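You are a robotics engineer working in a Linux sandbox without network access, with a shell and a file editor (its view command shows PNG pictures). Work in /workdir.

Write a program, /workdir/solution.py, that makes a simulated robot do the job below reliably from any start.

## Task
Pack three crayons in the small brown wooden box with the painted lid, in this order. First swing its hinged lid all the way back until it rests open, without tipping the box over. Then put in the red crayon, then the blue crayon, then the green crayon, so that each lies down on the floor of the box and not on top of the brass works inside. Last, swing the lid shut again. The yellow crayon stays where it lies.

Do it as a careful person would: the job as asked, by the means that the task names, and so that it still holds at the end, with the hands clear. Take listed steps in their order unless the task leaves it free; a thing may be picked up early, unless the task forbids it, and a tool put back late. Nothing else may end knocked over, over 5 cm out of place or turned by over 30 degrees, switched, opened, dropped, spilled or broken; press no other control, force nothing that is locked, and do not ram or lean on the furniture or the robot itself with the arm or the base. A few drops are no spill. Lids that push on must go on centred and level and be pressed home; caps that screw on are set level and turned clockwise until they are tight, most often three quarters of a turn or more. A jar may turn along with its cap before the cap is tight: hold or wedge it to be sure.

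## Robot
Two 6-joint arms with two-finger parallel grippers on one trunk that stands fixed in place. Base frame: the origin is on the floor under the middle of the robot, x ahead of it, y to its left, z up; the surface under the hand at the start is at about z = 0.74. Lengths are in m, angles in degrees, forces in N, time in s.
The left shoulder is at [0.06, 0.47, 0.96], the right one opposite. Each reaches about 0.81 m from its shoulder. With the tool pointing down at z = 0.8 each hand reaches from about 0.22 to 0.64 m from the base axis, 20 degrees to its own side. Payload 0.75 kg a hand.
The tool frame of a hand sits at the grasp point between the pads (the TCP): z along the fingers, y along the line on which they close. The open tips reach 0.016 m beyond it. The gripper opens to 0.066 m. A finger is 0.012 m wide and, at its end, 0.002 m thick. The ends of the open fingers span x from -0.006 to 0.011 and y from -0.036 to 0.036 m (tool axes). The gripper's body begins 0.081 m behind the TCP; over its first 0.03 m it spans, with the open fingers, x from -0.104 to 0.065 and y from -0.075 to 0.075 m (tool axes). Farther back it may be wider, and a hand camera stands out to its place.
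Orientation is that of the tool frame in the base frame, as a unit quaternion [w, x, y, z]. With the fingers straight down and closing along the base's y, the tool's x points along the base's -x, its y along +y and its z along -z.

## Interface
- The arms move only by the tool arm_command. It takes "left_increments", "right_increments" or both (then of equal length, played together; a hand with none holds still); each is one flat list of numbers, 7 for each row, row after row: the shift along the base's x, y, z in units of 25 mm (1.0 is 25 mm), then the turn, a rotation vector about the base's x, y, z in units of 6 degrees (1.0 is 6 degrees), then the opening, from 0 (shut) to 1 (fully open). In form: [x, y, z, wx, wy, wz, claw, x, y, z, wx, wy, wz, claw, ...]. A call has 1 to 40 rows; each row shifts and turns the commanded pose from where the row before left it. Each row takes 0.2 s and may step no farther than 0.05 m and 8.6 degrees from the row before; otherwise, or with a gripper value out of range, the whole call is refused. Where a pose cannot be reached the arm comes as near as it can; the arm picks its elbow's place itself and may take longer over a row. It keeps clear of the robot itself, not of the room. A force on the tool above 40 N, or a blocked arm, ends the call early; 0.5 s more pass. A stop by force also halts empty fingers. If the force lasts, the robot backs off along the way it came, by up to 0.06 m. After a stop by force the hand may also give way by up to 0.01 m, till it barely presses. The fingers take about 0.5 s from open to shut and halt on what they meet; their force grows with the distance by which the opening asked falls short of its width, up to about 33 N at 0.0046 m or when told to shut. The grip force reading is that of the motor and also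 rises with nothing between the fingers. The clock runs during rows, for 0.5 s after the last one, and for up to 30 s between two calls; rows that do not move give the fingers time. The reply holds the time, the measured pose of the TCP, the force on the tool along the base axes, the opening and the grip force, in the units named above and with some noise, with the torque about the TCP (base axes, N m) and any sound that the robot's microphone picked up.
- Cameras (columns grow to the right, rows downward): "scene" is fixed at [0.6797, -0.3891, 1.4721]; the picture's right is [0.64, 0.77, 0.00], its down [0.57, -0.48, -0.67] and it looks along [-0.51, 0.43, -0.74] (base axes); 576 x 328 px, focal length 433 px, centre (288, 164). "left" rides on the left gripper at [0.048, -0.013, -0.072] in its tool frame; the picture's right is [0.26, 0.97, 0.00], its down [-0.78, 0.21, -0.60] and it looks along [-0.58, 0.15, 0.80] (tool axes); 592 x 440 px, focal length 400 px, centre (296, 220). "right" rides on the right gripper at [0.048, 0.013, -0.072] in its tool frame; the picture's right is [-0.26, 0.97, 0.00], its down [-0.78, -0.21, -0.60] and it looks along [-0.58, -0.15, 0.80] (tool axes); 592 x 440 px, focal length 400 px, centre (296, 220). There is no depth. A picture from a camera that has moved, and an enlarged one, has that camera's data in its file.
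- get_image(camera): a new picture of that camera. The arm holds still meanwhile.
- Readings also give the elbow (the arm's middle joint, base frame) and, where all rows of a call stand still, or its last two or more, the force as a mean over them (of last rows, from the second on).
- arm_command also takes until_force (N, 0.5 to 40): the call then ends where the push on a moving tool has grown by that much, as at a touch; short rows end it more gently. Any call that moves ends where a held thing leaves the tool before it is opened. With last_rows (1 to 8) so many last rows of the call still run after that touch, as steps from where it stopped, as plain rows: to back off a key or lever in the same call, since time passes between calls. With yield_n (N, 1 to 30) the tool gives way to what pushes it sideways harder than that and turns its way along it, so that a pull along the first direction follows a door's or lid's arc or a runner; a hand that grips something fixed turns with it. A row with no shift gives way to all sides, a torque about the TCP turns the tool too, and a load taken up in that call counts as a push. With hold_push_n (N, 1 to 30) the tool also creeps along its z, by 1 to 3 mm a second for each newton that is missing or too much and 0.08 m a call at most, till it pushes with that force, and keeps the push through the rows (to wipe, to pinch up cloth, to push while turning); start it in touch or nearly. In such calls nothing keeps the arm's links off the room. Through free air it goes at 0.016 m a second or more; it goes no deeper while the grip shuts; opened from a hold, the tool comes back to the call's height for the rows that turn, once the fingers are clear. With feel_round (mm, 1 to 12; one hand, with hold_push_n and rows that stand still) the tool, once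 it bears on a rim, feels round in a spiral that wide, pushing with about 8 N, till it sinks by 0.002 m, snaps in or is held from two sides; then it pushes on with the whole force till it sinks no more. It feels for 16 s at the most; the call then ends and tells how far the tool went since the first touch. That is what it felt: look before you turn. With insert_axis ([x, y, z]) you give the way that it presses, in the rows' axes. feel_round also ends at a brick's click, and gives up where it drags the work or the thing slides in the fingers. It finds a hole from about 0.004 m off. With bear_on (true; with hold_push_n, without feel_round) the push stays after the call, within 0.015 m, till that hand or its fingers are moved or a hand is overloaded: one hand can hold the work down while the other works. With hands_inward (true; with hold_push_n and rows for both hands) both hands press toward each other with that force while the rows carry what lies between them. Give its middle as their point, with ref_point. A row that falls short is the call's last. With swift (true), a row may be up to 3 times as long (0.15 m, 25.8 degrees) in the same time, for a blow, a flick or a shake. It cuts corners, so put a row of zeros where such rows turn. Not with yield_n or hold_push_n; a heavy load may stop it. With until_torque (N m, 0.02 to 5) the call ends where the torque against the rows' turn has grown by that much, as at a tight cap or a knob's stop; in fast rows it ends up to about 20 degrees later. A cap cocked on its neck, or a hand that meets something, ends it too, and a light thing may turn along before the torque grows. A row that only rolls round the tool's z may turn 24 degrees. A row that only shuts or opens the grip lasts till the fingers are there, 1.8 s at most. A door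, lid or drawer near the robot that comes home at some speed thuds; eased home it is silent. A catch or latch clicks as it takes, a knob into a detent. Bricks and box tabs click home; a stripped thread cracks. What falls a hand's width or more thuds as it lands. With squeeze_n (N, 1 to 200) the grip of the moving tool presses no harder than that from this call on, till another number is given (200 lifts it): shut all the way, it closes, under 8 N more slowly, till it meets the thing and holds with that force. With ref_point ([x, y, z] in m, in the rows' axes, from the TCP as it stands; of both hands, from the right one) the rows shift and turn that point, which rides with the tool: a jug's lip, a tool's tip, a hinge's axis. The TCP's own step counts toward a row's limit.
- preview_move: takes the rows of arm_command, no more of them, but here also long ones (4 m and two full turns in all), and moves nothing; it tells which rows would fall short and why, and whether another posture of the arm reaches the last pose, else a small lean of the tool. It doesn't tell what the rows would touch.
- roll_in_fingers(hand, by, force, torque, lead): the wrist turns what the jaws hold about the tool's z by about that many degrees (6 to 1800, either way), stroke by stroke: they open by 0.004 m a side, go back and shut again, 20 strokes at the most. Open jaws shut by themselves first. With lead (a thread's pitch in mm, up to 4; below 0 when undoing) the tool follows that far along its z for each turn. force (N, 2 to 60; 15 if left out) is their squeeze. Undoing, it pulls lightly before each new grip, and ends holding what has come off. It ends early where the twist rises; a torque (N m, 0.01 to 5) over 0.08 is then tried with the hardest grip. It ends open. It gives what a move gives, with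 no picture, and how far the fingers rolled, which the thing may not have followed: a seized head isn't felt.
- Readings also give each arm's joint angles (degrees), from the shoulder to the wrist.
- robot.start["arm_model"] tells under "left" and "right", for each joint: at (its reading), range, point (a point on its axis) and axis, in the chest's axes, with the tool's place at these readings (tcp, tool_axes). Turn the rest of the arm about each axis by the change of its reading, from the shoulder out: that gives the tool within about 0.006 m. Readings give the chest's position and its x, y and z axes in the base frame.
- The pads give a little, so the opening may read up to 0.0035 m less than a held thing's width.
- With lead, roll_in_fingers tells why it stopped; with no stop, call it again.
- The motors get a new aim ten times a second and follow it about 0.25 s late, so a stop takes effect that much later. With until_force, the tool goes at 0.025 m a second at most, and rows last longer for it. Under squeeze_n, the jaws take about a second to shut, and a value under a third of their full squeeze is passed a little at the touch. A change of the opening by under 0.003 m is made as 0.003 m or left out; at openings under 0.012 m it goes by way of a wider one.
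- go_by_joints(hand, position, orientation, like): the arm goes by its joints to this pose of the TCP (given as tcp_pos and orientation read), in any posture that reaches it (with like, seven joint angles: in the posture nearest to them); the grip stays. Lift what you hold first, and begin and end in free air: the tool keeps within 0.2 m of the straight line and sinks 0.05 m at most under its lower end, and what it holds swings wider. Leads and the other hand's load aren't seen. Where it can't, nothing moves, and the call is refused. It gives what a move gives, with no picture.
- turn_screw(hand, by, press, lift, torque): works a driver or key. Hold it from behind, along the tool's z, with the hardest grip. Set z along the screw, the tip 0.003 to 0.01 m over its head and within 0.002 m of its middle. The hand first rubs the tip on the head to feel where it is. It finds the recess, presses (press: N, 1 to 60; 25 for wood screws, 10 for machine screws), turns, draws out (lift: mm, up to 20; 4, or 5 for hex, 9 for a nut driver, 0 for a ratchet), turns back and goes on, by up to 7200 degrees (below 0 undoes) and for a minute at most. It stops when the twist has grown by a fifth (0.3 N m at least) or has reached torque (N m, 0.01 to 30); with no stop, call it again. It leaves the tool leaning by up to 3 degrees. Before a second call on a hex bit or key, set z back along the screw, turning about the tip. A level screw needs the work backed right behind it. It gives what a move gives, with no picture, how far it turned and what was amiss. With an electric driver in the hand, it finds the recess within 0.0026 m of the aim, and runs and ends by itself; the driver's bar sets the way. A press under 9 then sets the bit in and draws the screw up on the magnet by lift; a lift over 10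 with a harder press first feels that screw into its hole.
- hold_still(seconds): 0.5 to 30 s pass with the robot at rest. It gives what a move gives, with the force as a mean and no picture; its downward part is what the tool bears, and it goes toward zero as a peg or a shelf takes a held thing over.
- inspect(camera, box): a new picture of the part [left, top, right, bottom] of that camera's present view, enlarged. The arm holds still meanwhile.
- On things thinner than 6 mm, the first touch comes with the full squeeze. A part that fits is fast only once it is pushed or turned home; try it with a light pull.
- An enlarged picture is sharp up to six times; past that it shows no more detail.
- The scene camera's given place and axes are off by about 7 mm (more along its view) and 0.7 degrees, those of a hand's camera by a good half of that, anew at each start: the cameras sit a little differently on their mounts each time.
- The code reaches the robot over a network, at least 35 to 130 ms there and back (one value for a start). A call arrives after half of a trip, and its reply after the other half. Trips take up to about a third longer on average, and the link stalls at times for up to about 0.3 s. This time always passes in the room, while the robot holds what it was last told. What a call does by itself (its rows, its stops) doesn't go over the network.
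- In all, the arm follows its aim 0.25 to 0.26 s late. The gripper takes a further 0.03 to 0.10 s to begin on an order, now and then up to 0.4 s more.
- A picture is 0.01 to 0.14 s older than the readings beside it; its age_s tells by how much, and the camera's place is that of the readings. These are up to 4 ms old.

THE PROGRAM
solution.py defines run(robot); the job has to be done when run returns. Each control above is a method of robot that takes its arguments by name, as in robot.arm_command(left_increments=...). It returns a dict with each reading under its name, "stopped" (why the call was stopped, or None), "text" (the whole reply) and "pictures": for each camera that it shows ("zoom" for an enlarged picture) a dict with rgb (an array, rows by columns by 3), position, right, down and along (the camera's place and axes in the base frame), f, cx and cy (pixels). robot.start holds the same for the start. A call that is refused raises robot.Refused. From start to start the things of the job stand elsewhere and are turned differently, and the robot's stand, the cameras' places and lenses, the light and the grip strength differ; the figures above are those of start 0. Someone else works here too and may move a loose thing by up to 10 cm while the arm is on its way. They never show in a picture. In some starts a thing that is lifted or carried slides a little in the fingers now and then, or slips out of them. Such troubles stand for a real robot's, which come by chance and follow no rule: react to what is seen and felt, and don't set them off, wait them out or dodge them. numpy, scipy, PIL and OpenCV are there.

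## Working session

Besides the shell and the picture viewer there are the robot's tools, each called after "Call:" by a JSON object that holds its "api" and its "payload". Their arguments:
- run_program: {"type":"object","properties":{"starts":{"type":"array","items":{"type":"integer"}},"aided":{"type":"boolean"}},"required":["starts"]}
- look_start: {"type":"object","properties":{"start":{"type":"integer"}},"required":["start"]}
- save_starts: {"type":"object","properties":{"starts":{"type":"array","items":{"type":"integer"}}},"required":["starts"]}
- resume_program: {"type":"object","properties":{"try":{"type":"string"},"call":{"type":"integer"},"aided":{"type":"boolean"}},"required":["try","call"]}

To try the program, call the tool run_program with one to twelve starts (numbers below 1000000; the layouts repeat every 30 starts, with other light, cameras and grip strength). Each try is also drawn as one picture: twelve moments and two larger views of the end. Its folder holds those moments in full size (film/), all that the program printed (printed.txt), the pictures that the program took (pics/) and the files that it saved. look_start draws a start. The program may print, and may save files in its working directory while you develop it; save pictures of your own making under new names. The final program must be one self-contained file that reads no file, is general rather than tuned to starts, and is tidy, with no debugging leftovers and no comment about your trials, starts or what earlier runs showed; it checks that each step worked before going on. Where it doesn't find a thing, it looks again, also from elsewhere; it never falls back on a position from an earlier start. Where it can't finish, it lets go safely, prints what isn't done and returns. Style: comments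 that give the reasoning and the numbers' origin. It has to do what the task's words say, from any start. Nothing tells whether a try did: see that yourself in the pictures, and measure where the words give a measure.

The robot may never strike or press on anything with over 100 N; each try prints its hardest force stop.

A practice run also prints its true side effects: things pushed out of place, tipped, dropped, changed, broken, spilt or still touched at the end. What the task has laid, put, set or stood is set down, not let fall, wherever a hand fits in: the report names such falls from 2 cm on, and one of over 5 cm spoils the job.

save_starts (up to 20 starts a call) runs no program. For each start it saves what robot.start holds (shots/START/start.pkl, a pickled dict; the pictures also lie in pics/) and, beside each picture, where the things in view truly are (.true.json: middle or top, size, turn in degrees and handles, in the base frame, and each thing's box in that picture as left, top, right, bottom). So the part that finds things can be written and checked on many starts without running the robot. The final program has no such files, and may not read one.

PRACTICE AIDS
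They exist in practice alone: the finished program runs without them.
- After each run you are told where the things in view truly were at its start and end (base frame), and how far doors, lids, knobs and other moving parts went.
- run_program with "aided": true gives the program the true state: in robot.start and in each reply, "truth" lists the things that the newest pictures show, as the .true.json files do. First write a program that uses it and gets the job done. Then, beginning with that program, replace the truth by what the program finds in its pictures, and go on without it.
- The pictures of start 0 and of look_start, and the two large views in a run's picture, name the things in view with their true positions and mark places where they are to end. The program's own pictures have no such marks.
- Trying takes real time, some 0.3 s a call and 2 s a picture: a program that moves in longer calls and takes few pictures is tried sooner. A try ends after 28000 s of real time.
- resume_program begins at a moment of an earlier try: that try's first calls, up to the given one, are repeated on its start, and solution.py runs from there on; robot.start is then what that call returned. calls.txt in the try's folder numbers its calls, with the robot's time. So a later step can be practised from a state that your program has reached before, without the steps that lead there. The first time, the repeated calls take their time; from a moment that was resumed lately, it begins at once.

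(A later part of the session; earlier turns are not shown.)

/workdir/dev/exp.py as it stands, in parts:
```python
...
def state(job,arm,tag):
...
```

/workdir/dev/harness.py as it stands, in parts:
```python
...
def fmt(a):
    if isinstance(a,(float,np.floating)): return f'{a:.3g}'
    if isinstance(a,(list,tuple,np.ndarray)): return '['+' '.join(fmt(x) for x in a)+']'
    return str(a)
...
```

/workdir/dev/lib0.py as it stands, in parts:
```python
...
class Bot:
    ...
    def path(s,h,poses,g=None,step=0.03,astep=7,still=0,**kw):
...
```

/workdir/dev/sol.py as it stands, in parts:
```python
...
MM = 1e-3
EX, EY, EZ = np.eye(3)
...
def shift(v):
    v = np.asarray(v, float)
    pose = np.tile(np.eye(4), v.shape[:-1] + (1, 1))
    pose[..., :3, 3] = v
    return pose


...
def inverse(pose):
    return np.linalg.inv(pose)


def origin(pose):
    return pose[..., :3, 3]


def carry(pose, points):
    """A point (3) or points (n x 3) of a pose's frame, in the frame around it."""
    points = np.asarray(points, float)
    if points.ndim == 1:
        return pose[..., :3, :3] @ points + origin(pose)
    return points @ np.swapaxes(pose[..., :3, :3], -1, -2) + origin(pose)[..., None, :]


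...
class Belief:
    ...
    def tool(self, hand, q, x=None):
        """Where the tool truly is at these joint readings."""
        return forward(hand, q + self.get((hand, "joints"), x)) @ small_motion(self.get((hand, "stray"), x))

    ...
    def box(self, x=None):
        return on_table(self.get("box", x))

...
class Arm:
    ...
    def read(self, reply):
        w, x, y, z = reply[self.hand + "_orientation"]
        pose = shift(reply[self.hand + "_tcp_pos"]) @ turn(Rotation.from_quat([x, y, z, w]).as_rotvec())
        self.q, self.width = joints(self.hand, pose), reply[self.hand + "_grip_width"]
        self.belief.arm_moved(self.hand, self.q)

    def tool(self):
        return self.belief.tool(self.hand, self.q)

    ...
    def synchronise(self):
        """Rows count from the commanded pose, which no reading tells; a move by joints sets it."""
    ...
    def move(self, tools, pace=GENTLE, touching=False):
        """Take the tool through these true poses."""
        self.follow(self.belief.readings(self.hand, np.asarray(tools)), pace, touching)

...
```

View /workdir/tmp/a.png

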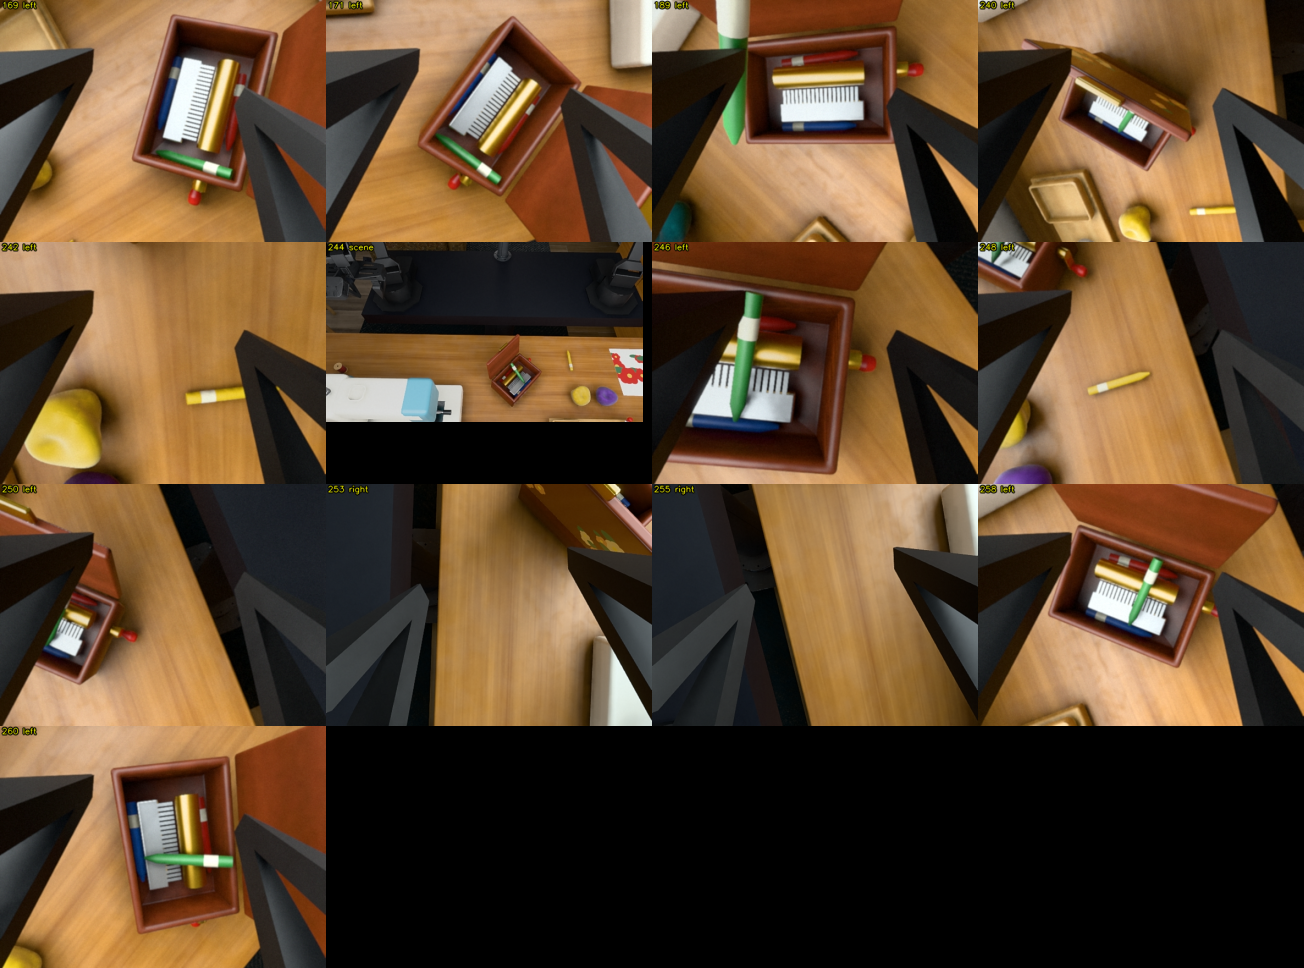

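```bash
cd /workdir; cat dev/exp.py; grep snap runs/034_start28/notes.txt | tr '\n' ' '; cat > solution.py <<'EOF'
import sys; sys.path.insert(0,'/workdir/dev')
import harness
from exp import *
def body(job):
    arm=job.arms['left']; arm.read(job.robot.start); state(job,arm,'start')
    arm.synchronise(); state(job,arm,'sync')
    B=job.belief.box(); T=arm.tool()
    for d in (6,12,18,26):
        arm.move(shift(B[:3,:3]@[-1*MM,-d*MM,0])@T,1*MM,True); state(job,arm,f'fwd {d} '+harness.fmt(carry(inverse(B),origin(arm.tool()))/MM))
    arm.move(shift(0.03*EZ)@arm.tool()); state(job,arm,'up')
def run(robot): harness.run(robot,('034_start28',187),body)
EOF
```

```text
import harness, sol
from sol import *
SKIP=True
def state(job,arm,tag):
    R=job.robot; R.get_image(camera=arm.hand); T1=R.truth; 
    if sum(t['name']=='music box' for t in T1)==0: R.get_image(camera='scene')
    B,tilt=harness.tbox(R.truth); b=[t for t in R.truth if t['name']=='music box'][0]
    o=f"box {b['centre']} {b['yaw']} {tilt} |"
    for t in R.truth:
        if t['name']=='wax crayon' and length(origin(B)-t['centre'])<.15:
            if not(SKIP and abs(carry(inverse(B),t["centre"])[1])>.035): o+=f" {harness.fmt((carry(inverse(B),t['centre'])/MM).round(1))} yaw {(t['yaw']+90-b['yaw']+180)%360-180:.0f} tilt {t['tilt']} z {harness.fmt((np.array(t['foot_top_z'])-.74)/MM)} |"
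    if job.held is not None: o+=' believed tip '+harness.fmt((carry(inverse(job.belief.box())@arm.tool()@job.held,CRAYON_HALF*EX)/MM).round(1))
    sol.print(tag,*o.split('|'))
def at(job,x,y,z,head,slope,roll=0):
    return job.belief.box()@gripping(shift(np.array([x,y,z])*MM)@turn(EZ,head*DEG)@turn(EY,slope*DEG)@shift(-CRAYON_HALF*EX),job.held,roll*DEG)
def probe1(job):
    h='left'; arm=job.arms[h]; H=180
    job.approach_box(h,inverse(job.belief.box())@at(job,-20,-3,90,H,35))
    job.track_box(job.check_hold(h),.3)
    arm.move(at(job,-20,-3,50,H,35)); arm.settle(at(job,-20,-3,50,H,35)); job.track_box(job.check_hold(h),.3)
    state(job,arm,'hover')
    arm.move(at(job,-20,-3,23,H,35),CREEPING,True); state(job,arm,'teeth')
    arm.move(at(job,-20,-3,50,H,42)); arm.move(at(job,-30,-38,50,H,42)); arm.settle(at(job,-30,-40,45,H,42)); job.track_box(job.check_hold(h),.5); arm.settle(at(job,-30,-40,45,H,42))
    state(job,arm,'hover front')
    arm.move(at(job,-30,-40.5,23,H,42),CREEPING,True); state(job,arm,'front')
    job.let_go(arm,RELEASE_OPENING); arm.move(backed_off(arm.tool(),.04)); state(job,arm,'dropped')
def go_in(job,h,x,y,H,slope,roll):
    arm=job.arms[h]; r=roll*np.sign(np.cos(H*DEG))
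    job.approach_box(h,inverse(job.belief.box())@at(job,x,y-8,95,H,slope,r))
    job.track_box(job.check_hold(h),.3)
    arm.move(at(job,x,y-3,58,H,slope,r)); arm.settle(at(job,x,y-1,55,H,slope,r)); job.track_box(job.check_hold(h),.3)
    arm.move(at(job,x,y,38,H,slope,r),CREEPING); return arm,r
def probe2(job):
    arm,r=go_in(job,'right',22,36,-3,26,56)
    state(job,arm,'low')
    arm.move(at(job,22,36,25,-3,26,r),2*MM,True); state(job,arm,'in')
    job.let_go(arm,RELEASE_OPENING); arm.move(backed_off(arm.tool(),.05)); state(job,arm,'dropped')
    job.locate_crayon('blue'); job.survey_box('left',2); job.take('blue','left',np.array([1,3*DEG,-.031]),0); harness.snap(job,'blue')
    probe3(job)
def probe3(job):
    arm,r=go_in(job,'left',-21,40,180,26,50)
    state(job,arm,'low')
    arm.move(at(job,-21,41,30,179,26,r),2*MM,True); state(job,arm,'on A')
    arm.move(at(job,-21,34.5,29,179,26,r),2*MM,True); state(job,arm,'wedged')
    arm.move(at(job,-21,41,27,180,26,-35),2*MM,True); state(job,arm,'at wall')
    job.let_go(arm,RELEASE_OPENING); arm.move(backed_off(arm.tool(),.05)); state(job,arm,'dropped')
def tip(job,x,y,z,lx,ly,tw):
    return job.belief.box()@shift(np.array([x,y,z])*MM)@leaning(np.array([lx,ly,tw])*DEG)@shift(-PAD_MIDDLE*EX-PAD_END*EZ)
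def probe4(job):
    h='left'; arm=job.arms[h]; L=(0,-27,TW)
    job.approach_box(h,inverse(job.belief.box())@tip(job,55,-8,90,*L),0)
    arm.move(tip(job,64,-8,55,*L)); arm.settle(tip(job,66,-8,52,*L)); state(job,arm,'hover')
    for z in (42,38,35,32,29,26):
        arm.move(tip(job,66,-8,z,*L),2*MM,True); F=job.robot.log[-1][2]['left_contact_force']
        state(job,arm,f'z {z} F {F} tip {(carry(inverse(job.belief.box())@arm.tool(),PAD_MIDDLE*EX+PAD_END*EZ)/MM).round()}')
    arm.move(tip(job,55,-8,90,*L)); state(job,arm,'after')
TW=-90
def vx(job,x,y,z,head,slope,roll):
    T=turn(EZ,head*DEG)@turn(EY,slope*DEG); P=carry(T@turn(EX,roll*DEG),corners(CRAYON))
    return job.belief.box()@gripping(shift(np.array([x,y,z])*MM-P[P[:,2].argmin()])@T,job.held,roll*DEG)
def probe5(job):
    h='left'; arm=job.arms[h]; O=(179,30,-35); wall,bar=38.8,34.5
    job.approach_box(h,inverse(job.belief.box())@vx(job,-40,28,92,*O))
    job.track_box(job.check_hold(h),.3)
    arm.move(vx(job,-52,35,55,*O)); arm.settle(vx(job,-54,36,50,*O)); job.track_box(job.check_hold(h),.3); state(job,arm,'hover')
    x=-56
    for ax in (14,10,10):
        arm.move([vx(job,x,wall+2,36,*O),vx(job,x,wall+2,25,*O)],CREEPING,True); state(job,arm,'on'); x+=ax
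        arm.move([vx(job,x,bar-2,25,*O)],2*MM,True); state(job,arm,'raked'); arm.move(vx(job,x,bar,38,*O),CREEPING,True)
    x+=16
    arm.move([vx(job,x,wall+2,36,*O),vx(job,x,wall+2,25,*O),vx(job,x,bar-2,25,*O)],2*MM,True); state(job,arm,'wedged'); arm.move(vx(job,x,bar,40,*O),CREEPING,True); state(job,arm,'up'); harness.snap(job,'up')
def probe6(job):
    h='left'; arm=job.arms[h]; O=(179,45,-45); wall,bar=39.9,35.9
    job.approach_box(h,inverse(job.belief.box())@vx(job,-40,28,85,*O))
    job.track_box(job.check_hold(h),.3)
    arm.move(vx(job,-56,35,55,*O)); arm.settle(vx(job,-60,36,45,*O)); job.track_box(job.check_hold(h),.3); state(job,arm,'hover')
    z=22; arm.move(vx(job,-62,wall,z,*O),CREEPING,True); state(job,arm,'down')
    x=-54
    for ax in (6,6,6,6,6,6):
        arm.move([vx(job,x-4,wall+2,z,*O),vx(job,x,wall+1.5,z,*O),vx(job,x+ax,bar-2,z,*O)],2*MM,True); x+=ax
        state(job,arm,'raked'); arm.move(vx(job,x-4,bar,z,*O),2*MM,True)
    arm.move(vx(job,x,bar,40,*O),CREEPING,True)
    x+=18
    arm.move([vx(job,x,wall+2,38,*O),vx(job,x,wall+2,25,*O),vx(job,x,bar-2,25,*O)],2*MM,True); state(job,arm,'wedged'); arm.move(vx(job,x,bar,40,*O),CREEPING,True); state(job,arm,'up'); harness.snap(job,'up')
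def eye(job,h,e,t,z=4,opening=None):
    B=job.belief.box(); e=carry(B,np.array(e)*MM); t=carry(B,np.array(t)*MM); M=job.belief.mount(h); lens=job.lenses[h]
    a=unit(t-e); r=unit(np.cross(a,EX)); C=shift(e); C[:3,:3]=np.stack([r,np.cross(a,r),a],1)
    def T(p): return C@turn(EZ,p[:,0])@turn(EX,p[:,1])@turn(EY,p[:,2])@inverse(M)
    c,p=plan(lambda p:job.room().risk(h,T(p),FULL_OPENING,wary=.008),[-4,-.35,-.1],[4,-.1,.1])
    sol.print('eye',h,round(c,2))
    if c>3: return
    job.travel(h,T(p[None])[0],opening); v=job.picture(h); job.track_box(v,.3); u=v.project(t); s=v.size/z/2; u=np.clip(u,s,v.size-s)
    job.robot.inspect(camera=h,box=np.rint([*u-s,*u+s]).astype(int).tolist())
def probe7(job):
    h='left'; arm=job.arms[h]
    job.approach_box(h,inverse(job.belief.box())@at(job,0,25,95,90,40))
    job.track_box(job.check_hold(h),.3)
    arm.move(at(job,0,38,60,90,35)); arm.move(at(job,0,41,40,90,35),CREEPING,True); state(job,arm,'on barrel')
    arm.move(at(job,0,41,37,90,35),CREEPING,True); state(job,arm,'on barrel')
    arm.move(at(job,0,30,95,90,40))
    job.lay_down(job.taken_from)
    eye(job,'left',(-130,-20,190),(-50,-15,28))
    eye(job,'right',(135,-20,190),(50,-15,28))
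    eye(job,'left',(-20,-78,200),(-30,-34,28))
    eye(job,'left',(-10,0,260),(0,18,38),2.5)
def force(job,h): return [e[2][h+'_contact_force'] for e in job.robot.log if h+'_contact_force' in e[2]][-1]
def probe8(job):
    h='left'; arm=job.arms[h]; best=[]
    for tw in (-180,-90,0,90):
        for lx in (20,25,30):
            for ly in (-12,-20,-28):
                best.append((job.room(without='blue').risk(h,np.array([tip(job,67,35,z,lx,ly,tw) for z in (36,50,65,90)]),0).max(),lx,ly,tw))
    c,*L=min(best); sol.print(c,L)
    job.approach_box(h,inverse(job.belief.box())@tip(job,62,30,95,*L),0)
    arm.move(tip(job,66,35,72,*L)); arm.settle(tip(job,66.5,35,70,*L)); state(job,arm,'hover')
    for z in (58,48,40,32,24,16,8,0,-8):
        try: arm.move(tip(job,66.5,35,z,*L),2*MM,True)
        except Setback as e: sol.print(e); break
        state(job,arm,f'z {z} F {force(job,h)} tip {(carry(inverse(job.belief.box())@arm.tool(),PAD_MIDDLE*EX+PAD_END*EZ)/MM).round()}')
        if carry(inverse(job.belief.box())@arm.tool(),PAD_MIDDLE*EX+PAD_END*EZ)[2]<.036: break
    arm.move(tip(job,60,30,95,*L)); state(job,arm,'after')
import re
K=np.array([1000,220,1000,70,1000,35.])
def mforce(job,h):
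    for e in job.robot.log[::-1]:
        m=re.search(h+r'_mean force: (\[.*\])',e[2].get('text',''))
        if m: return m.group(1)
def bear(arm,tools,F,n=6):
    rows=[]; F0=getattr(arm,'F',0); arm.F=F; tools=np.reshape(tools,(-1,4,4))
    for i,f in enumerate(np.linspace(F0,F,max(n,len(tools))+1)[1:]):
        q=arm.belief.readings(arm.hand,tools[min(i,len(tools)-1)]); arm.way[:]=[0,1,0,0,0,0]
        rows+=arm.rows_to(arm.aim_for(q+tcp_slope(arm.hand,q)@(-f*EZ)/K))
    arm.send(rows+3*arm.rows_to(arm.aim))
def probe9(job):
    h='left'; arm=job.arms[h]; best=[]; X,Y=65,12
    for tw in range(-180,180,30):
        for lx in (0,10,15,20,25,30):
            for ly in (0,-6,-12,-20,-28):
                best.append((job.room(without='blue').risk(h,np.array([tip(job,X,Y,z,lx,ly,tw) for z in (38,50,65,90)]),0).max()+(lx*lx+ly*ly)/3000,lx,ly,tw))
    c,*L=min(best); sol.print(c,L)
    def now(): return carry(inverse(job.belief.box())@arm.tool(),PAD_MIDDLE*EX+PAD_END*EZ)/MM
    job.approach_box(h,inverse(job.belief.box())@tip(job,60,Y,95,*L),0)
    arm.move(tip(job,X,Y,65,*L)); arm.settle(tip(job,X,Y,62,*L)); state(job,arm,'hover')
    arm.move(tip(job,X,Y,54,*L),2*MM,True)
    try:
        for F in (5,10,15,20,24,27,30,33):
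            bear(arm,tip(job,X,Y,now()[2],*L),F)
            state(job,arm,f'F {F} {mforce(job,h)} tip {now().round(1)}')
            if F>=20:
                bear(arm,[tip(job,X,Y+d,now()[2],*L) for d in (2,3,0,-3,-3,0,3,3,0,-3,-3,0)],F)
                state(job,arm,f'  W {mforce(job,h)} tip {now().round(1)}')
            if now()[2]<36: break
    except Setback as e: sol.print(e)
    arm.move(tip(job,58,Y,95,*L)); state(job,arm,'after')
  9 snap swing_lid  13 snap swing_lid  25 snap swing_lid  39 snap swing_lid  44 snap pack  66 snap pack  84 snap put_in  96 snap pack 101 snap pack 110 snap put_in 118 snap pack 118 snap put_in 138 snap pack 152 snap put_in 166 snap pack 187 snap pack 215 snap pack 228 snap pack 235 snap pack 267 snap put_in 279 snap pack 304 snap pack 308 snap swing_lid 318 snap swing_lid 
```

Call:
{"api": "resume_program", "payload": {"try": "034_start28", "call": 186, "aided": true}}

```text
start 28: the program ran to its end; ended at 560 s after 13 calls; force stops 0; side effects: wax crayon n3 is still touched; picture: runs/035_start28/film.png
truly, at the start (base frame, m): music box lid middle [0.438, 0.036, 0.816], turned to -0.0 degrees (shut 0.0, open 100.0); wax crayon middle [0.342, -0.285, 0.745], turned 13.0 degrees; music box middle [0.437, 0.035, 0.775], turned 133.0 degrees; wax crayon middle [0.306, 0.182, 0.745], turned -56.0 degrees; wax crayon middle [0.264, -0.011, 0.745], turned 5.0 degrees; music box crank middle [0.358, 0.093, 0.769], turned to -0.0 degrees (shut 0.0, open 360.0); sewing run button middle [0.505, -0.26, 0.93], slid to -0.0 (shut 0.0, open 0.003); wax crayon middle [0.33, 0.27, 0.745], turned 90.0 degrees; wool ball middle [0.483, 0.274, 0.764], turned 91.0 degrees; presser foot middle [0.571, -0.214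, 0.858], slid to 0.0003 (shut 0.0, open 0.016); wool ball middle [0.482, 0.368, 0.767], turned 90.0 degrees; winder cone middle [0.63, 0.35, 0.825], turned to 0.0 degrees (shut 0.0, open 360.0)
truly, at the end (base frame, m): music box lid middle [0.393, -0.003, 0.867], turned to 99.7 degrees (shut 0.0, open 100.0); wax crayon middle [0.417, 0.018, 0.765], turned 46.0 degrees; music box middle [0.445, 0.045, 0.775], turned 133.0 degrees; wax crayon middle [0.478, 0.07, 0.765], turned 43.0 degrees; wax crayon middle [0.405, 0.09, 0.811], turned -56.0 degrees; music box crank middle [0.366, 0.103, 0.769], turned to -0.7 degrees (shut 0.0, open 360.0); music box barrel middle [0.432, 0.033, 0.778], turned to -0.2 degrees (shut 0.0, open 360.0); wax crayon middle [0.33, 0.27, 0.745], turned 90.0 degrees; wool ball middle [0.483, 0.274, 0.764], turned 91.0 degrees; wool ball middle [0.482, 0.368, 0.767], turned 90.0 degrees; bobbin winder middle [0.56, -0.49, 1.014], slid to 0.0 (shut 0.0, open 0.02); stitch dial middle [0.485, -0.515, 0.9], turned to 0.0 degrees (shut 0.0, open 180.0); wool winder middle [0.63, 0.295, 0.765], turned -90.0 degrees; sewing hand wheel middle [0.56, -0.584, 0.945], turned to 0.0 degrees (shut 0.0, open 360.0); wool winder crank middle [0.578, 0.405, 0.795], turned to 0.0 degrees (shut 0.0, open 360.0); sewing machine middle [0.552, -0.365, 0.876], turned -90.0 degrees
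truly, parts that move: music box lid turns from 0 (shut) to 100 (open) degrees: -0 at the start, -0 to 100 on the way, 99.7 at the end; music box crank turns from 0 (shut) to 360 (open) degrees: -0 at the start, -0.7 to -0 on the way, -0.7 at the end; sewing run button slides from 0 (shut) to 3 (open) mm: -0 at the start, -0 to -0 on the way, -0 at the end; presser foot slides from 0 (shut) to 16 (open) mm: 0.3 at the start, 0.3 to 0.3 on the way, 0.3 at the end; winder cone turns from 0 (shut) to 360 (open) degrees: 0 at the start, 0 to 0 on the way, 0 at the end; wool winder crank turns from 0 (shut) to 360 (open) degrees: 0 at the start, 0 to 0 on the way, 0 at the end; bobbin winder slides from 0 (shut) to 20 (open) mm: 0 at the start, 0 to 0 on the way, 0 at the end; music box barrel turns from 0 (shut) to 360 (open) degrees: -0 at the start, -0.2 to -0 on the way, -0.2 at the end
start box [0.437, 0.034, 0.775] 135.0 0   [65.8 -0.7 41] yaw -97 tilt 27 z [20 61]  
sync box [0.437, 0.034, 0.775] 135.0 0   [65.8 -0.7 41] yaw -97 tilt 28 z [20 62]  
fwd 6 [102 -2.01 57] box [0.437, 0.034, 0.775] 135.0 0   [65.1 -2.8 41] yaw -98 tilt 29 z [20 62]  
fwd 12 [102 -6.16 57.2] box [0.439, 0.035, 0.775] 134.0 0   [65.1 -3.1 42] yaw -98 tilt 30 z [20 63]  
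fwd 18 [102 -11.8 57.3] box [0.443, 0.038, 0.775] 133.0 0   [65.2 -2 42] yaw -98 tilt 29 z [20 63]  
fwd 26 [101 -17 57.2] box [0.446, 0.04, 0.775] 132.0 0   [65.3 -2.2 42] yaw -97 tilt 29 z [20 63]  
up box [0.445, 0.045, 0.775] 133.0 0   [60.2 -1.4 71] yaw -99 tilt 31 z [50 93]  
calls 201 cpu 0
```

```bash
cd /workdir; cat $(ls -d runs/* | tail -1)/notes.txt | cut -c1-200
```

```text
188 ## start box [0.437, 0.034, 0.775] 135.0 0   [65.8 -0.7 41] yaw -97 tilt 27 z [20 61]  
190 ## sync box [0.437, 0.034, 0.775] 135.0 0   [65.8 -0.7 41] yaw -97 tilt 28 z [20 62]  
192 ## fwd 6 [102 -2.01 57] box [0.437, 0.034, 0.775] 135.0 0   [65.1 -2.8 41] yaw -98 tilt 29 z [20 62]  
194 ## fwd 12 [102 -6.16 57.2] box [0.439, 0.035, 0.775] 134.0 0   [65.1 -3.1 42] yaw -98 tilt 30 z [20 63]  
196 ## fwd 18 [102 -11.8 57.3] box [0.443, 0.038, 0.775] 133.0 0   [65.2 -2 42] yaw -98 tilt 29 z [20 63]  
198 ## fwd 26 [101 -17 57.2] box [0.446, 0.04, 0.775] 132.0 0   [65.3 -2.2 42] yaw -97 tilt 29 z [20 63]  
200 ## up box [0.445, 0.045, 0.775] 133.0 0   [60.2 -1.4 71] yaw -99 tilt 31 z [50 93]  
```

```bash
cd /workdir; ls; wc -l src/*; cat dev/build.sh dev/stub.py; cat dev/ed.py; cat dev/harness.py
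```

```text
dev
pics
runs
shots
solution.py
src
start0
tmp
   246 src/p1_geom.py
   298 src/p2_edges.py
   228 src/p3_find.py
   138 src/p4_belief.py
   423 src/p5_plan.py
   132 src/p6_arm.py
   709 src/p7_job.py
  2174 total
#!/bin/bash
cd /workdir; cat src/p*.py > dev/sol.py
import sys; sys.path.insert(0,'/workdir/dev')
from harness import run
import glob
def sub(a,b,n=1):
    hits=[f for f in sorted(glob.glob('/workdir/src/p*.py')) if a in open(f).read()]
    c=sum(open(f).read().count(a) for f in hits)
    if c!=n and n: print('!!',c,'matches:',a[:70]); return
    for f in hits: s=open(f).read(); open(f,'w').write(s.replace(a,b))
def between(a,b,new):
    for f in sorted(glob.glob('/workdir/src/p*.py')):
        s=open(f).read()
        if a in s:
            i=s.index(a); j=s.index(b,i) if b else len(s); open(f,'w').write(s[:i]+new+s[j:]); return
    print('!! no',a)
"""Dev wrapper: logs every call, compares beliefs with the truth in aided runs."""
import sys; sys.path.insert(0,'/workdir/dev')
import sol, pickle, time, traceback, builtins
from sol import *
SOURCE=open(sol.__file__).read()
class Rec:
    def __init__(s,robot):
        s.r=robot; s.start=robot.start; s.Refused=robot.Refused; s.log=[('start',{},dict(robot.start))]; s.truth=robot.start.get('truth'); s.f=open('notes.txt','w',buffering=1); s.aided=bool(s.truth)
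    def __getattr__(s,n):
        def call(**k):
            o=getattr(s.r,n)(**k); s.log.append((n,k,o))
            if o.get('truth') and o.get('pictures'): s.truth=o['truth']
            return o
        return call
def fmt(a):
    if isinstance(a,(float,np.floating)): return f'{a:.3g}'
    if isinstance(a,(list,tuple,np.ndarray)): return '['+' '.join(fmt(x) for x in a)+']'
    return str(a)
def tbox(T):
    b=[t for t in T or () if t['name']=='music box']
    return (shift([*b[0]['centre'][:2],0.74])@turn(EZ,b[0]['yaw']*DEG),b[0]['tilt']) if b else (None,None)
def cmp_crayon(R,job,P):
    B,_=tbox(R.truth); C=[t for t in R.truth or () if t['name']=='wax crayon']; p=crayon_place(P)
    o=f" inbox {fmt((crayon_place(inverse(job.belief.box())@P)/[MM,MM,MM,DEG,DEG]).round(1))}"
    if not C: return o
    t=min(C,key=lambda t:length(t['centre']-origin(P)))
    o+=f" err {fmt(((origin(P)-t['centre'])/MM).round(1))} yaw {(p[3]/DEG-t['yaw']-90+180)%360-180:.0f} dip {p[4]/DEG:.0f}/{t['tilt']}"
    if B is not None and length(origin(B)-t['centre'])<.2: o+=f" true inbox {fmt((carry(inverse(B),t['centre'])/MM).round())} z {fmt((np.array(t['foot_top_z'])-.74)/MM)}"
    return o
def make_note(R):
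    def note(*a,box=None,crayon=None,miss=None,held=None,peek=None,machine=None):
        o=f'{len(R.log)-1:3d} '+' '.join(fmt(x) for x in a)
        if peek and R.aided: R.get_image(camera=held[1].hand); R.get_image(camera='scene'); box=peek
        if box:
            B,tilt=tbox(R.truth); L=[t['now'] for t in R.truth or () if t['name']=='music box lid']
            o+=f" box {fmt((box.belief.get('box')/[MM,MM,DEG]).round())} lid {box.belief.lid()/DEG:.1f}"
            if B is not None: D=inverse(B)@box.belief.box(); o+=f" /{fmt(L)} err {fmt((origin(D)[:2]/MM).round(1))} {rotation_vector(D)[2]/DEG:.1f}"+(f' TILT {tilt}' if tilt else '')
        if machine and machine.machine is not None:
            o+=fmt([*origin(machine.machine)[:2],rotation_vector(machine.machine)[2]/DEG])
            M=[t for t in R.start.get('truth') or () if t['name']=='sewing machine']
            if M: o+=f" true {M[0]['centre']} {M[0]['yaw']+90}"
        if crayon: o+=cmp_crayon(R,crayon,crayon.crayon())
        if held: o+=cmp_crayon(R,held[0],held[1].tool()@held[0].held)
        if miss:
            F=[e[2][miss[0].hand+'_contact_force'] for e in R.log if miss[0].hand+'_contact_force' in e[2]][-1]
            o+=f" miss {fmt(((origin(miss[0].tool())-origin(miss[1]))/MM).round(1))} {length(rotation_vector(inverse(miss[1])@miss[0].tool()))/DEG:.1f} F {fmt(F)}"
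        print(o,file=R.f)
    return note
STATES={}
def snap(job,name):
    R=job.robot; keep={id(R):R}
    for k in ('overviews','lenses'): keep[id(getattr(job,k))]=getattr(job,k)
    d=copy.deepcopy(job.__dict__,keep); d['robot']=None
    for a in d['arms'].values(): a.robot=None
    STATES.setdefault(len(R.log)-1,d); sol.note('snap',name)
def wrap(name):
    f=getattr(sol.Job,name)
    def g(job,*a,**k): snap(job,name); return f(job,*a,**k)
    setattr(sol.Job,name,g)
for n in ('pack','put_in','swing_lid'): wrap(n)
def restore(R,run,call):
    job=sol.Job.__new__(sol.Job); job.__dict__.update(pickle.load(open(f'/workdir/runs/{run}/states.pkl','rb'))[call]); job.robot=R
    for a in job.arms.values(): a.robot=R
    R.log=[('skip',{},{})]*call+R.log; R.aided=True
    return job
def run(robot,resume=None,body=None):
    R=Rec(robot); sol.note=make_note(R); t=time.process_time(); open('sol_used.txt','w').write(SOURCE)
    def pr(*a):
        sol.note('##',*a)
        if a[0]!='Done:': builtins.print(*[str(x)[:110] for x in a])
    sol.print=pr
    try:
        if resume: body(restore(R,*resume))
        else: sol.run(R)
    except Exception: traceback.print_exc(); traceback.print_exc(file=R.f)
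    finally:
        pickle.dump(R.log,open('log.pkl','wb')); pickle.dump(STATES,open('states.pkl','wb')); print('calls',len(R.log),'cpu',round(time.process_time()-t))
```

```bash
cd /workdir; sed -n 1,420p src/p7_job.py
```

```text
# ---------------------------------------------------------------------------
# Looking and getting about
# ---------------------------------------------------------------------------

COLOURS = ("red", "blue", "green", "yellow")
# On the box's floor a crayon's axis is 25 mm over the table, on the lowest part of the works 39 mm.
FLOOR_LIMIT = 33 * MM
PARKED = {hand: shift([0.30, side * 0.42, 1.09]) @ DOWN for hand, side in zip(HANDS, (1, -1))}


def nearer_first(point):
    return sorted(HANDS, key=lambda hand: length(point - SHOULDER[hand]))


def raised(hand, tool, by):
    """A pose so much higher, drawn in towards the shoulder if that is out of reach."""
    higher = shift(by * EZ) @ tool
    arm = carry(higher, -WRIST_TO_TCP * EZ) - SHOULDER[hand]
    q = joints(hand, shift(-unit(arm) * max(length(arm) - LONGEST_REACH + 0.012, 0)) @ higher)
    # The rolls stay as they are, since they may be near the ends of their ranges.
    q[[3, 5]] = joints(hand, tool)[[3, 5]]
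    return forward(hand, q)


class Workplace:
    """The robot with all it knows of the table."""

    def __init__(self, robot):
        self.robot, self.belief = robot, Belief()
        self.arms = {hand: Arm(robot, hand, self.belief) for hand in HANDS}
        self.out = set(HANDS)     # the hands that are not parked
        self.gains, self.lenses = {}, {}
        self.machine = None
        self.calibrated = set()   # the hands whose errors have been measured on the box
        self.surveyor = None      # the hand that measured the box last
        self.witness = None       # the hand that measured a crayon last
        self.lid_range = []       # angles that the lid may have, from a touch till the next look
        self.loose = {}           # colour: pose of a crayon on the table
        self.packed = {}          # colour: pose of a crayon in the box frame
        self.spots = []           # poses where crayons have lain
        self.expected = None      # the hand that last took a crayon to the box, and to which slot
        self.held = None          # the crayon in the working hand's tool frame

    def room(self, without=None):
        box = self.belief.box()
        crayons = {**self.loose, **{colour: box @ pose for colour, pose in self.packed.items()}}
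        crayons.pop(without, None)
        return Room(box, self.lid_range or [self.belief.lid()], self.machine, crayons.values(), self.spots)

    def develop(self, picture, camera):
        """A picture as a colour-balanced view in which the robot's own parts are masked."""
        arm = self.arms.get(camera)
        view = View(picture, camera, arm and arm.q)
        self.gains[camera] = green_gain(view.rgb) or self.gains.get(camera, 1.0)
        view.rgb[..., 1] *= self.gains[camera]
        if arm and arm.opening == FULL_OPENING:
            self.belief.see_fingers(view)
        view.pose = self.belief.camera(view)
        if arm:
            mask_fingers(view, self.belief.mount(camera), arm.width)
        else:
            mask_robot(view, {hand: each.q for hand, each in self.arms.items()}, self.machine)
        return view

    def place_cameras(self, views):
        for view in views:
            view.pose = self.belief.camera(view)

    def picture(self, camera):
        return self.develop(self.robot.get_image(camera=camera)["pictures"][camera], camera)

    def close_up(self, middle, radius):
        """The scene camera's enlarged view of this ball of space."""
        lens = self.lenses["scene"]
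        half = min(radius * lens.f / length(middle - origin(lens.pose)), lens.size[1] / 2)
        centre = np.clip(lens.project(middle), half, lens.size - half)
        reply = self.robot.inspect(camera="scene", box=np.rint([*centre - half, *centre + half]).astype(int).tolist())
        return self.develop(reply["pictures"]["zoom"], "scene")

    def park(self, hands=HANDS):
        for hand in hands:
            if hand in self.out:
                self.route(hand, PARKED[hand])
                self.out.discard(hand)

    def route(self, hand, tool):
        arm, offsets = self.arms[hand], self.belief.get((hand, "joints"))
        risk, path = plan_route(self.room(), hand, arm.q + offsets, self.belief.readings(hand, tool) + offsets,
                                max(arm.opening, arm.width), self.held)
        if risk > 1: note('route risk', hand, risk) #DEV
        if not arm.aim_known:
            arm.synchronise()
        arm.follow(path - offsets, BRISK)

    def travel(self, hand, tool, opening=None):
        """Bring a hand to a pose, with the other one out of the way and the fingers narrow meanwhile."""
        arm = self.arms[hand]
        self.park([other for other in HANDS if other != hand])
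        self.out.add(hand)
        if opening is not None and opening < arm.opening:
            arm.grip(opening)
        self.route(hand, tool)
        if opening is not None and opening > arm.opening:
            arm.grip(opening)

    def look_at(self, hand, points, distance, seen=None, unlike=()):
        cost, tool = plan_view(self.room(), hand, self.lenses[hand], points, self.arms[hand].q, distance,
                               seen, [origin(view.pose) for view in unlike])
        if cost > 3: note('view cost', hand, cost) #DEV
        if cost > 9:
            raise Setback(f"the {hand} hand cannot get a view")
        self.travel(hand, tool, FULL_OPENING)
        return self.picture(hand)

    def views_of_table(self):
        """Ever more pictures of the table: from the scene camera, then from over each part of it."""
        self.park()
        yield self.picture("scene")
        patch = lattice(block((-90, 90), (-90, 90), (0, 0)), (3, 3, 1))
        around_box = carry(self.belief.box(), np.array([(0, 13, 0), (14, 0, 0), (0, -12, 0), (-14, 0, 0)]) / 100)
        for spot in [(0.3, y, TABLE_Z) for y in (0.28, 0.1, -0.08, -0.26)] + list(around_box):
            with contextlib.suppress(Setback):
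                yield self.look_at(nearer_first(spot)[0], patch + spot, 0.33)

    def get_ready(self):
        """Calibrate on the first pictures, find machine and box, and park both hands."""
        views = [self.develop(self.robot.start["pictures"][camera], camera) for camera in (*HANDS, "scene")]
        for view in views:
            self.lenses[view.camera] = lens = copy.copy(view)
            lens.pose = view.pose if view.camera == "scene" else self.belief.mount(view.camera)
        self.machine = find_machine(views)
        self.belief.reset("box", find_box(views, 0.0)[0], BOX_GUESS)
        for hand, arm in self.arms.items():
            arm.synchronise()
            arm.move(raised(hand, arm.tool(), 0.05), BRISK)
        self.park()
        views.append(self.picture("scene"))
        self.overviews = views + [self.picture(hand) for hand in HANDS]
        self.machine = find_machine(self.overviews, self.machine)
        note('machine', machine=self) #DEV
        self.locate_box(views)
        for colour in COLOURS:
            self.notice(views, colour)

    def notice(self, views, colour, least=0.45):
        """Note where a crayon lies on the table, if these views show it."""
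        self.place_cameras(views)
        place, score = max((find_crayon_on_table(view, colour) for view in views), key=lambda found: found[1])
        note('notice', colour, score, place) #DEV
        if score > least:
            self.loose[colour] = crayon_pose(place)
            self.spots.append(self.loose[colour])
        return score > least

    # -- the box ------------------------------------------------------------

    def box_points(self):
        lid = carry(lid_pose(self.belief.lid()), corners(LID))
        return carry(self.belief.box(), np.vstack([lattice(BODY, (3, 2, 2)), lid]))

    def expect_lid(self, start, end):
        """Note that the lid may now be at any angle between these, and most likely is at the second."""
        self.lid_range = list(np.linspace(start, end, 2 + int(abs(end - start) / (14 * DEG))))
        self.belief.reset("lid", end, [5 * DEG])

    def locate_box(self, views):
        """Search these views, and then new ones, for the box."""
        views = list(views)
        for view in itertools.chain([None] if views else [], self.views_of_table()):
            views += [view] if view else []
            place, score, angle = max(((*find_box(views, angle), angle) for angle in
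                                       self.lid_range[::4] or [self.belief.lid()]), key=lambda found: found[1])
            trial = self.belief.copy()
            trial.reset("box", place, BOX_GUESS)
            if self.lid_range:
                trial.reset("lid", angle, [8 * DEG])
            # A hand's chance glimpse of the box may fit falsely, so nothing is learnt from it.
            shares = [(trial if view.camera == "scene" else trial.copy()).see_box(view) for view in reversed(views)]
            note('locate box', score, shares) #DEV
            if score > 0.3 and max(shares) > 0.6:
                return self.belief.adopt(trial)
        raise Setback("the box is nowhere to be seen")

    def track_box(self, views, nudge=1.0, search=True):
        """Follow the box in new views: it may have been nudged by some mm or, with search, been moved
        far by someone. Tells whether all of them showed it."""
        def fit(angle, place=None):
            trial, merit = self.belief.copy(), 0.0
            trial.loosen("box", nudge * np.array([MM, MM, 0.6 * DEG]))
            trial.loosen("lid", [0.3 * nudge * DEG])
            if self.lid_range:
                trial.reset("lid", angle, [5 * DEG])
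            if place is not None:
                trial.reset("box", place, BOX_GUESS)
            for view in views:
                if view.camera in HANDS:
                    trial.arm_moved(view.camera, view.q)
                share = trial.see_box(view)
                if not share or abs(trial.lid() - LID_OPEN / 2) > LID_OPEN / 2 + 4 * DEG:
                    return 0.0, self.belief, place
                view.pose = trial.camera(view)
                merit += (share + 0.25 * metal_score(view, trial.box(), trial.lid())) / len(views)
            return merit, trial, place

        angles = self.lid_range or [self.belief.lid()]
        merit, best, place = max(map(fit, angles), key=first)
        for angle in {*angles[::4], angles[-1]} if search and merit < 0.85 else ():
            self.place_cameras(views)
            found, score = find_box(views, angle, self.belief.get("box"))
            far = fit(angle, found) if score > 0.3 else [0]
            note('  far', score, far[0], merit) #DEV
            if far[0] > max(merit + 0.12, 0.65):
                merit, best, place = far
        if merit > 0.4:
            for angle in best.lid() + np.array([-6, 6]) * DEG if self.lid_range else ():
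                merit, best, place = max((merit, best, place), fit(angle, place), key=first)
            self.belief.adopt(best)
            self.lid_range = []
        self.place_cameras(views)
        note('track', views[0].camera, len(views), merit, box=self) #DEV
        return merit > 0.4

    def survey_box(self, hand, nudge=1.0):
        """Measure box and lid from two sides with the hand that is going to work on them."""
        views = []
        for count in range(1, 7):
            comb = self.share_shown(corners(COMB) + 4 * MM * EZ)
            views.append(self.look_at(hand, self.box_points(), 0.27, comb, views))
            if count > 1 and self.track_box(views[-2:], nudge):
                self.surveyor = hand
                self.calibrated.add(hand)
                return views[-2:]
            if count in (2, 4):
                self.doubt([hand])
                self.locate_box([])
        raise Setback("the box cannot be made out")

    def doubt(self, cameras):
        """Drop the calibration of these cameras and the lid's angle, in case a false fit has spoilt them."""
        self.expect_lid(0, LID_OPEN)
        for camera in cameras:
            self.belief.forget((camera, "joints") if camera in HANDS else camera)
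        self.belief.loosen("box", np.multiply(BOX_GUESS, 0.5))
        self.calibrated -= set(cameras)
        self.surveyor = self.witness = None

    # -- crayons ------------------------------------------------------------

    def shown_in_box(self, view):
        to_box = inverse(self.belief.box())
        return lambda points: seen_inside_box(carry(to_box, origin(view.pose)), self.belief.lid(),
                                              carry(to_box, points))

    def share_shown(self, places):
        """For camera places, the share of these places in the box that they see, if it is open."""
        to_box, lid = inverse(self.belief.box()), self.belief.lid()
        return lambda eyes: seen_inside_box(carry(to_box, eyes)[:, None], lid, places).mean(1) if lid > 1 else 1

    def crayon(self):
        return crayon_pose(self.belief.get("crayon"))

    def measure_on_table(self, colour, hand=None):
        """Look closely where a crayon was last seen; tells whether it lies thereabouts."""
        hand = hand or nearer_first(origin(self.loose[colour]))[0]
        if hand not in self.calibrated:
            self.survey_box(hand, 0.3)
        around = carry(self.loose.pop(colour), lattice(block((-55, 55), (-30, 30), (0, 0)), (5, 3, 1)))
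        view, self.witness = self.look_at(hand, around, 0.19), hand
        if not self.notice([view], colour):
            return False
        self.belief.reset("crayon", crayon_place(self.loose.pop(colour)), [0.012, 0.012, 0.2 * MM, 6 * DEG, 0.2 * DEG])
        share = self.belief.see_crayon(view, colour)
        note('on table', colour, share, crayon=self) #DEV
        if not share:
            return False
        self.loose[colour] = self.crayon()
        for other in set(COLOURS) - {colour, *self.packed}:
            self.notice([view], other, 0.75)
        return True

    def measure_in_box(self, colour, hand, slot=None):
        """Look into the box, or one slot, from several sides; tells whether the crayon is in or on it."""
        places = lattice(block((-66, 66), (-41, 41), (27, 27)), (5, 4, 1))
        if slot:
            middle, inward = SLOTS[slot]
            places = middle + lattice(block((-40, 40), (-3, 3), (3, 3)), (5, 2, 1)) @ [np.cross(inward, EZ), inward, EZ]
        points = np.vstack([places, lattice(BODY, (2, 2, 2))[1::2]])
        views, from_box = [], []
        for _ in range(4):
            views.append(self.look_at(hand, carry(self.belief.box(), points), 0.24, self.share_shown(places), views))
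            if not self.track_box(views[-1:], 0.2 if from_box else 3.0):
                self.survey_box(hand, 3.0)
                continue
            self.surveyor = self.witness = hand
            from_box.append(copy.copy(views[-1]))
            from_box[-1].pose = inverse(self.belief.box()) @ views[-1].pose
            if len(from_box) > 1:
                place, score = find_crayon_in_box(from_box, colour, self.belief.lid())
                self.belief.reset("crayon", crayon_place(self.belief.box() @ crayon_pose(place)),
                                  [MM, MM, 2 * MM, DEG, 2 * DEG])
                note('in box', colour, score, crayon=self) #DEV
                if score < 0.25 or abs(place[2] - FLOOR_LIMIT) > 3 * MM:
                    break
        if len(from_box) < 2:
            raise Setback("the inside of the box cannot be made out")
        return score > 0.25

    def locate_crayon(self, colour):
        """Find a crayon on the table or in the box and measure its pose."""
        if colour in self.loose and self.measure_on_table(colour):
            return
        for number, view in enumerate(self.views_of_table()):
            if self.notice([view], colour, 0.3) and self.measure_on_table(colour):
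                return
            if number == 4 and self.measure_in_box(colour, nearer_first(origin(self.belief.box()))[0]):
                return
        raise Setback(f"the {colour} crayon is nowhere to be seen")


# ---------------------------------------------------------------------------
# The job
# ---------------------------------------------------------------------------

LID_AJAR = 55 * DEG     # from here on the fingers can get under the lid to push it
TOO_COSTLY = 8.0
FLUSH = 1.7 * MM        # a crayon that seems farther than this from the wall has rolled onto an edge


class Job(Workplace):
    def __init__(self, robot):
        super().__init__(robot)
        self.carried = None       # the colour of the crayon taken last,
        self.taken_from = None    # where it lay,
        self.first_held = None    # how it sat in the fingers then,
        self.entries = 0          # and how often it has been brought to the box since
        self.flush = FLUSH        # how near to the wall a crayon must seem to be pressed home

    def back_out(self):
        """After a setback, take the working hand straight back from whatever it touches."""
        for hand in self.out:
            arm = self.arms[hand]
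            if self.held is not None and arm.width < CRAYON_RADIUS:
                self.held = None
            with contextlib.suppress(Setback):
                if self.held is None and arm.opening < arm.width - 4 * MM:
                    arm.grip(min(arm.width + 0.012, FULL_OPENING))
                if origin(arm.tool())[2] < TABLE_Z + 0.21:
                    arm.move(raised(hand, backed_off(arm.tool(), STAND_OFF), 0))

    # -- the lid ------------------------------------------------------------

    def plan_lid(self, goal):
        """The next part of the lid's way: cost, hand, tool poses, whether by the tab, and the end angle."""
        angle, room = self.belief.lid(), self.room()
        pinch = goal > angle and angle < LID_AJAR - 15 * DEG
        planner, options = plan_pinch if pinch else plan_push, []
        for extra, end in enumerate([LID_AJAR] if pinch else [goal, (angle + goal) / 2]):
            for hand in sorted(nearer_first(origin(room.box)), key=lambda hand: hand != self.surveyor):
                cost, tools = planner(room, hand, angle, end)
                options.append((cost + 0.5 * extra + 0.3 * (hand != self.surveyor), hand, tools, pinch, end))
                if cost < 0.5:
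                    return options[-1]
        return min(options, key=first)

    def make_sure_of_lid(self):
        if self.lid_range:
            self.survey_box(self.surveyor or nearer_first(origin(self.belief.box()))[0], 5.0)

    def swing_lid(self, goal):
        """Tell whether the lid is at the goal; if not, take it a part of the way."""
        self.make_sure_of_lid()
        if self.belief.lid() > LID_OPEN - 2 * DEG if goal else self.belief.lid() < 1.2 * DEG:
            return True
        cost, hand, tools, pinch, end = self.plan_lid(goal)
        note('plan lid', pinch, hand, cost, self.belief.lid() / DEG, end / DEG) #DEV
        if hand != self.surveyor:
            self.overviews = self.overviews[:10] + self.survey_box(hand)
            self.machine = find_machine(self.overviews, self.machine)
            note('machine', machine=self) #DEV
        elif cost > TOO_COSTLY:
            raise Setback("no hand can get at the lid")
        else:
            (self.pinch_lid if pinch else self.push_lid)(hand, tools, self.belief.lid(), end)
        return False

    def approach_box(self, hand, tool, opening=None):
        """Go to a pose given in the box frame, making sure on the way that the box is still there."""
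        box = self.belief.box()
        clear = max(TABLE_Z + 0.24 - origin(box @ tool)[2], 0.03)
        for goal in (raised(hand, box @ tool, clear), box @ tool):
            self.travel(hand, goal, opening)
            self.track_box([self.close_up(carry(box, 0.08 * EZ), 0.17)], 0.3)
            if displacement(BODY, box, self.belief.box()) > 0.012:
                self.surveyor = None
                raise Setback("the box has been moved")

    def pinch_lid(self, hand, tools, start, end):
        """Pinch the tab from its sides, where it can swivel between the pads, and follow its arc."""
        arm = self.arms[hand]
        self.approach_box(hand, backed_off(tools(start), STAND_OFF), TAB_OPENING)
        self.track_box([self.picture(hand)], 0.3, search=False)
        path = self.belief.box() @ tools(np.linspace(start, end, 12))
        self.expect_lid(start, end)
        arm.move(backed_off(path[0], [0.026, 0.016]))
        arm.move(path[0], CREEPING)
        arm.settle(path[0])
        arm.grip(0, squeeze_n=12)
        note('tab width', arm.width, miss=(arm, path[0])) #DEV
        if not 0.03 < arm.width < 0.046:
            raise Setback("the fingers missed the tab")
        arm.move(path[1:], 5 * MM, touching=True)
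        arm.grip(TAB_OPENING)
        arm.move(backed_off(arm.tool(), STAND_OFF))

    def push_lid(self, hand, tools, start, end):
        """Push the lid round with shut fingers; at either stop ease it home with 4 mm to spare."""
        arm = self.arms[hand]
        self.approach_box(hand, backed_off(tools(start, PUSH_GAP), STAND_OFF), 0)
```

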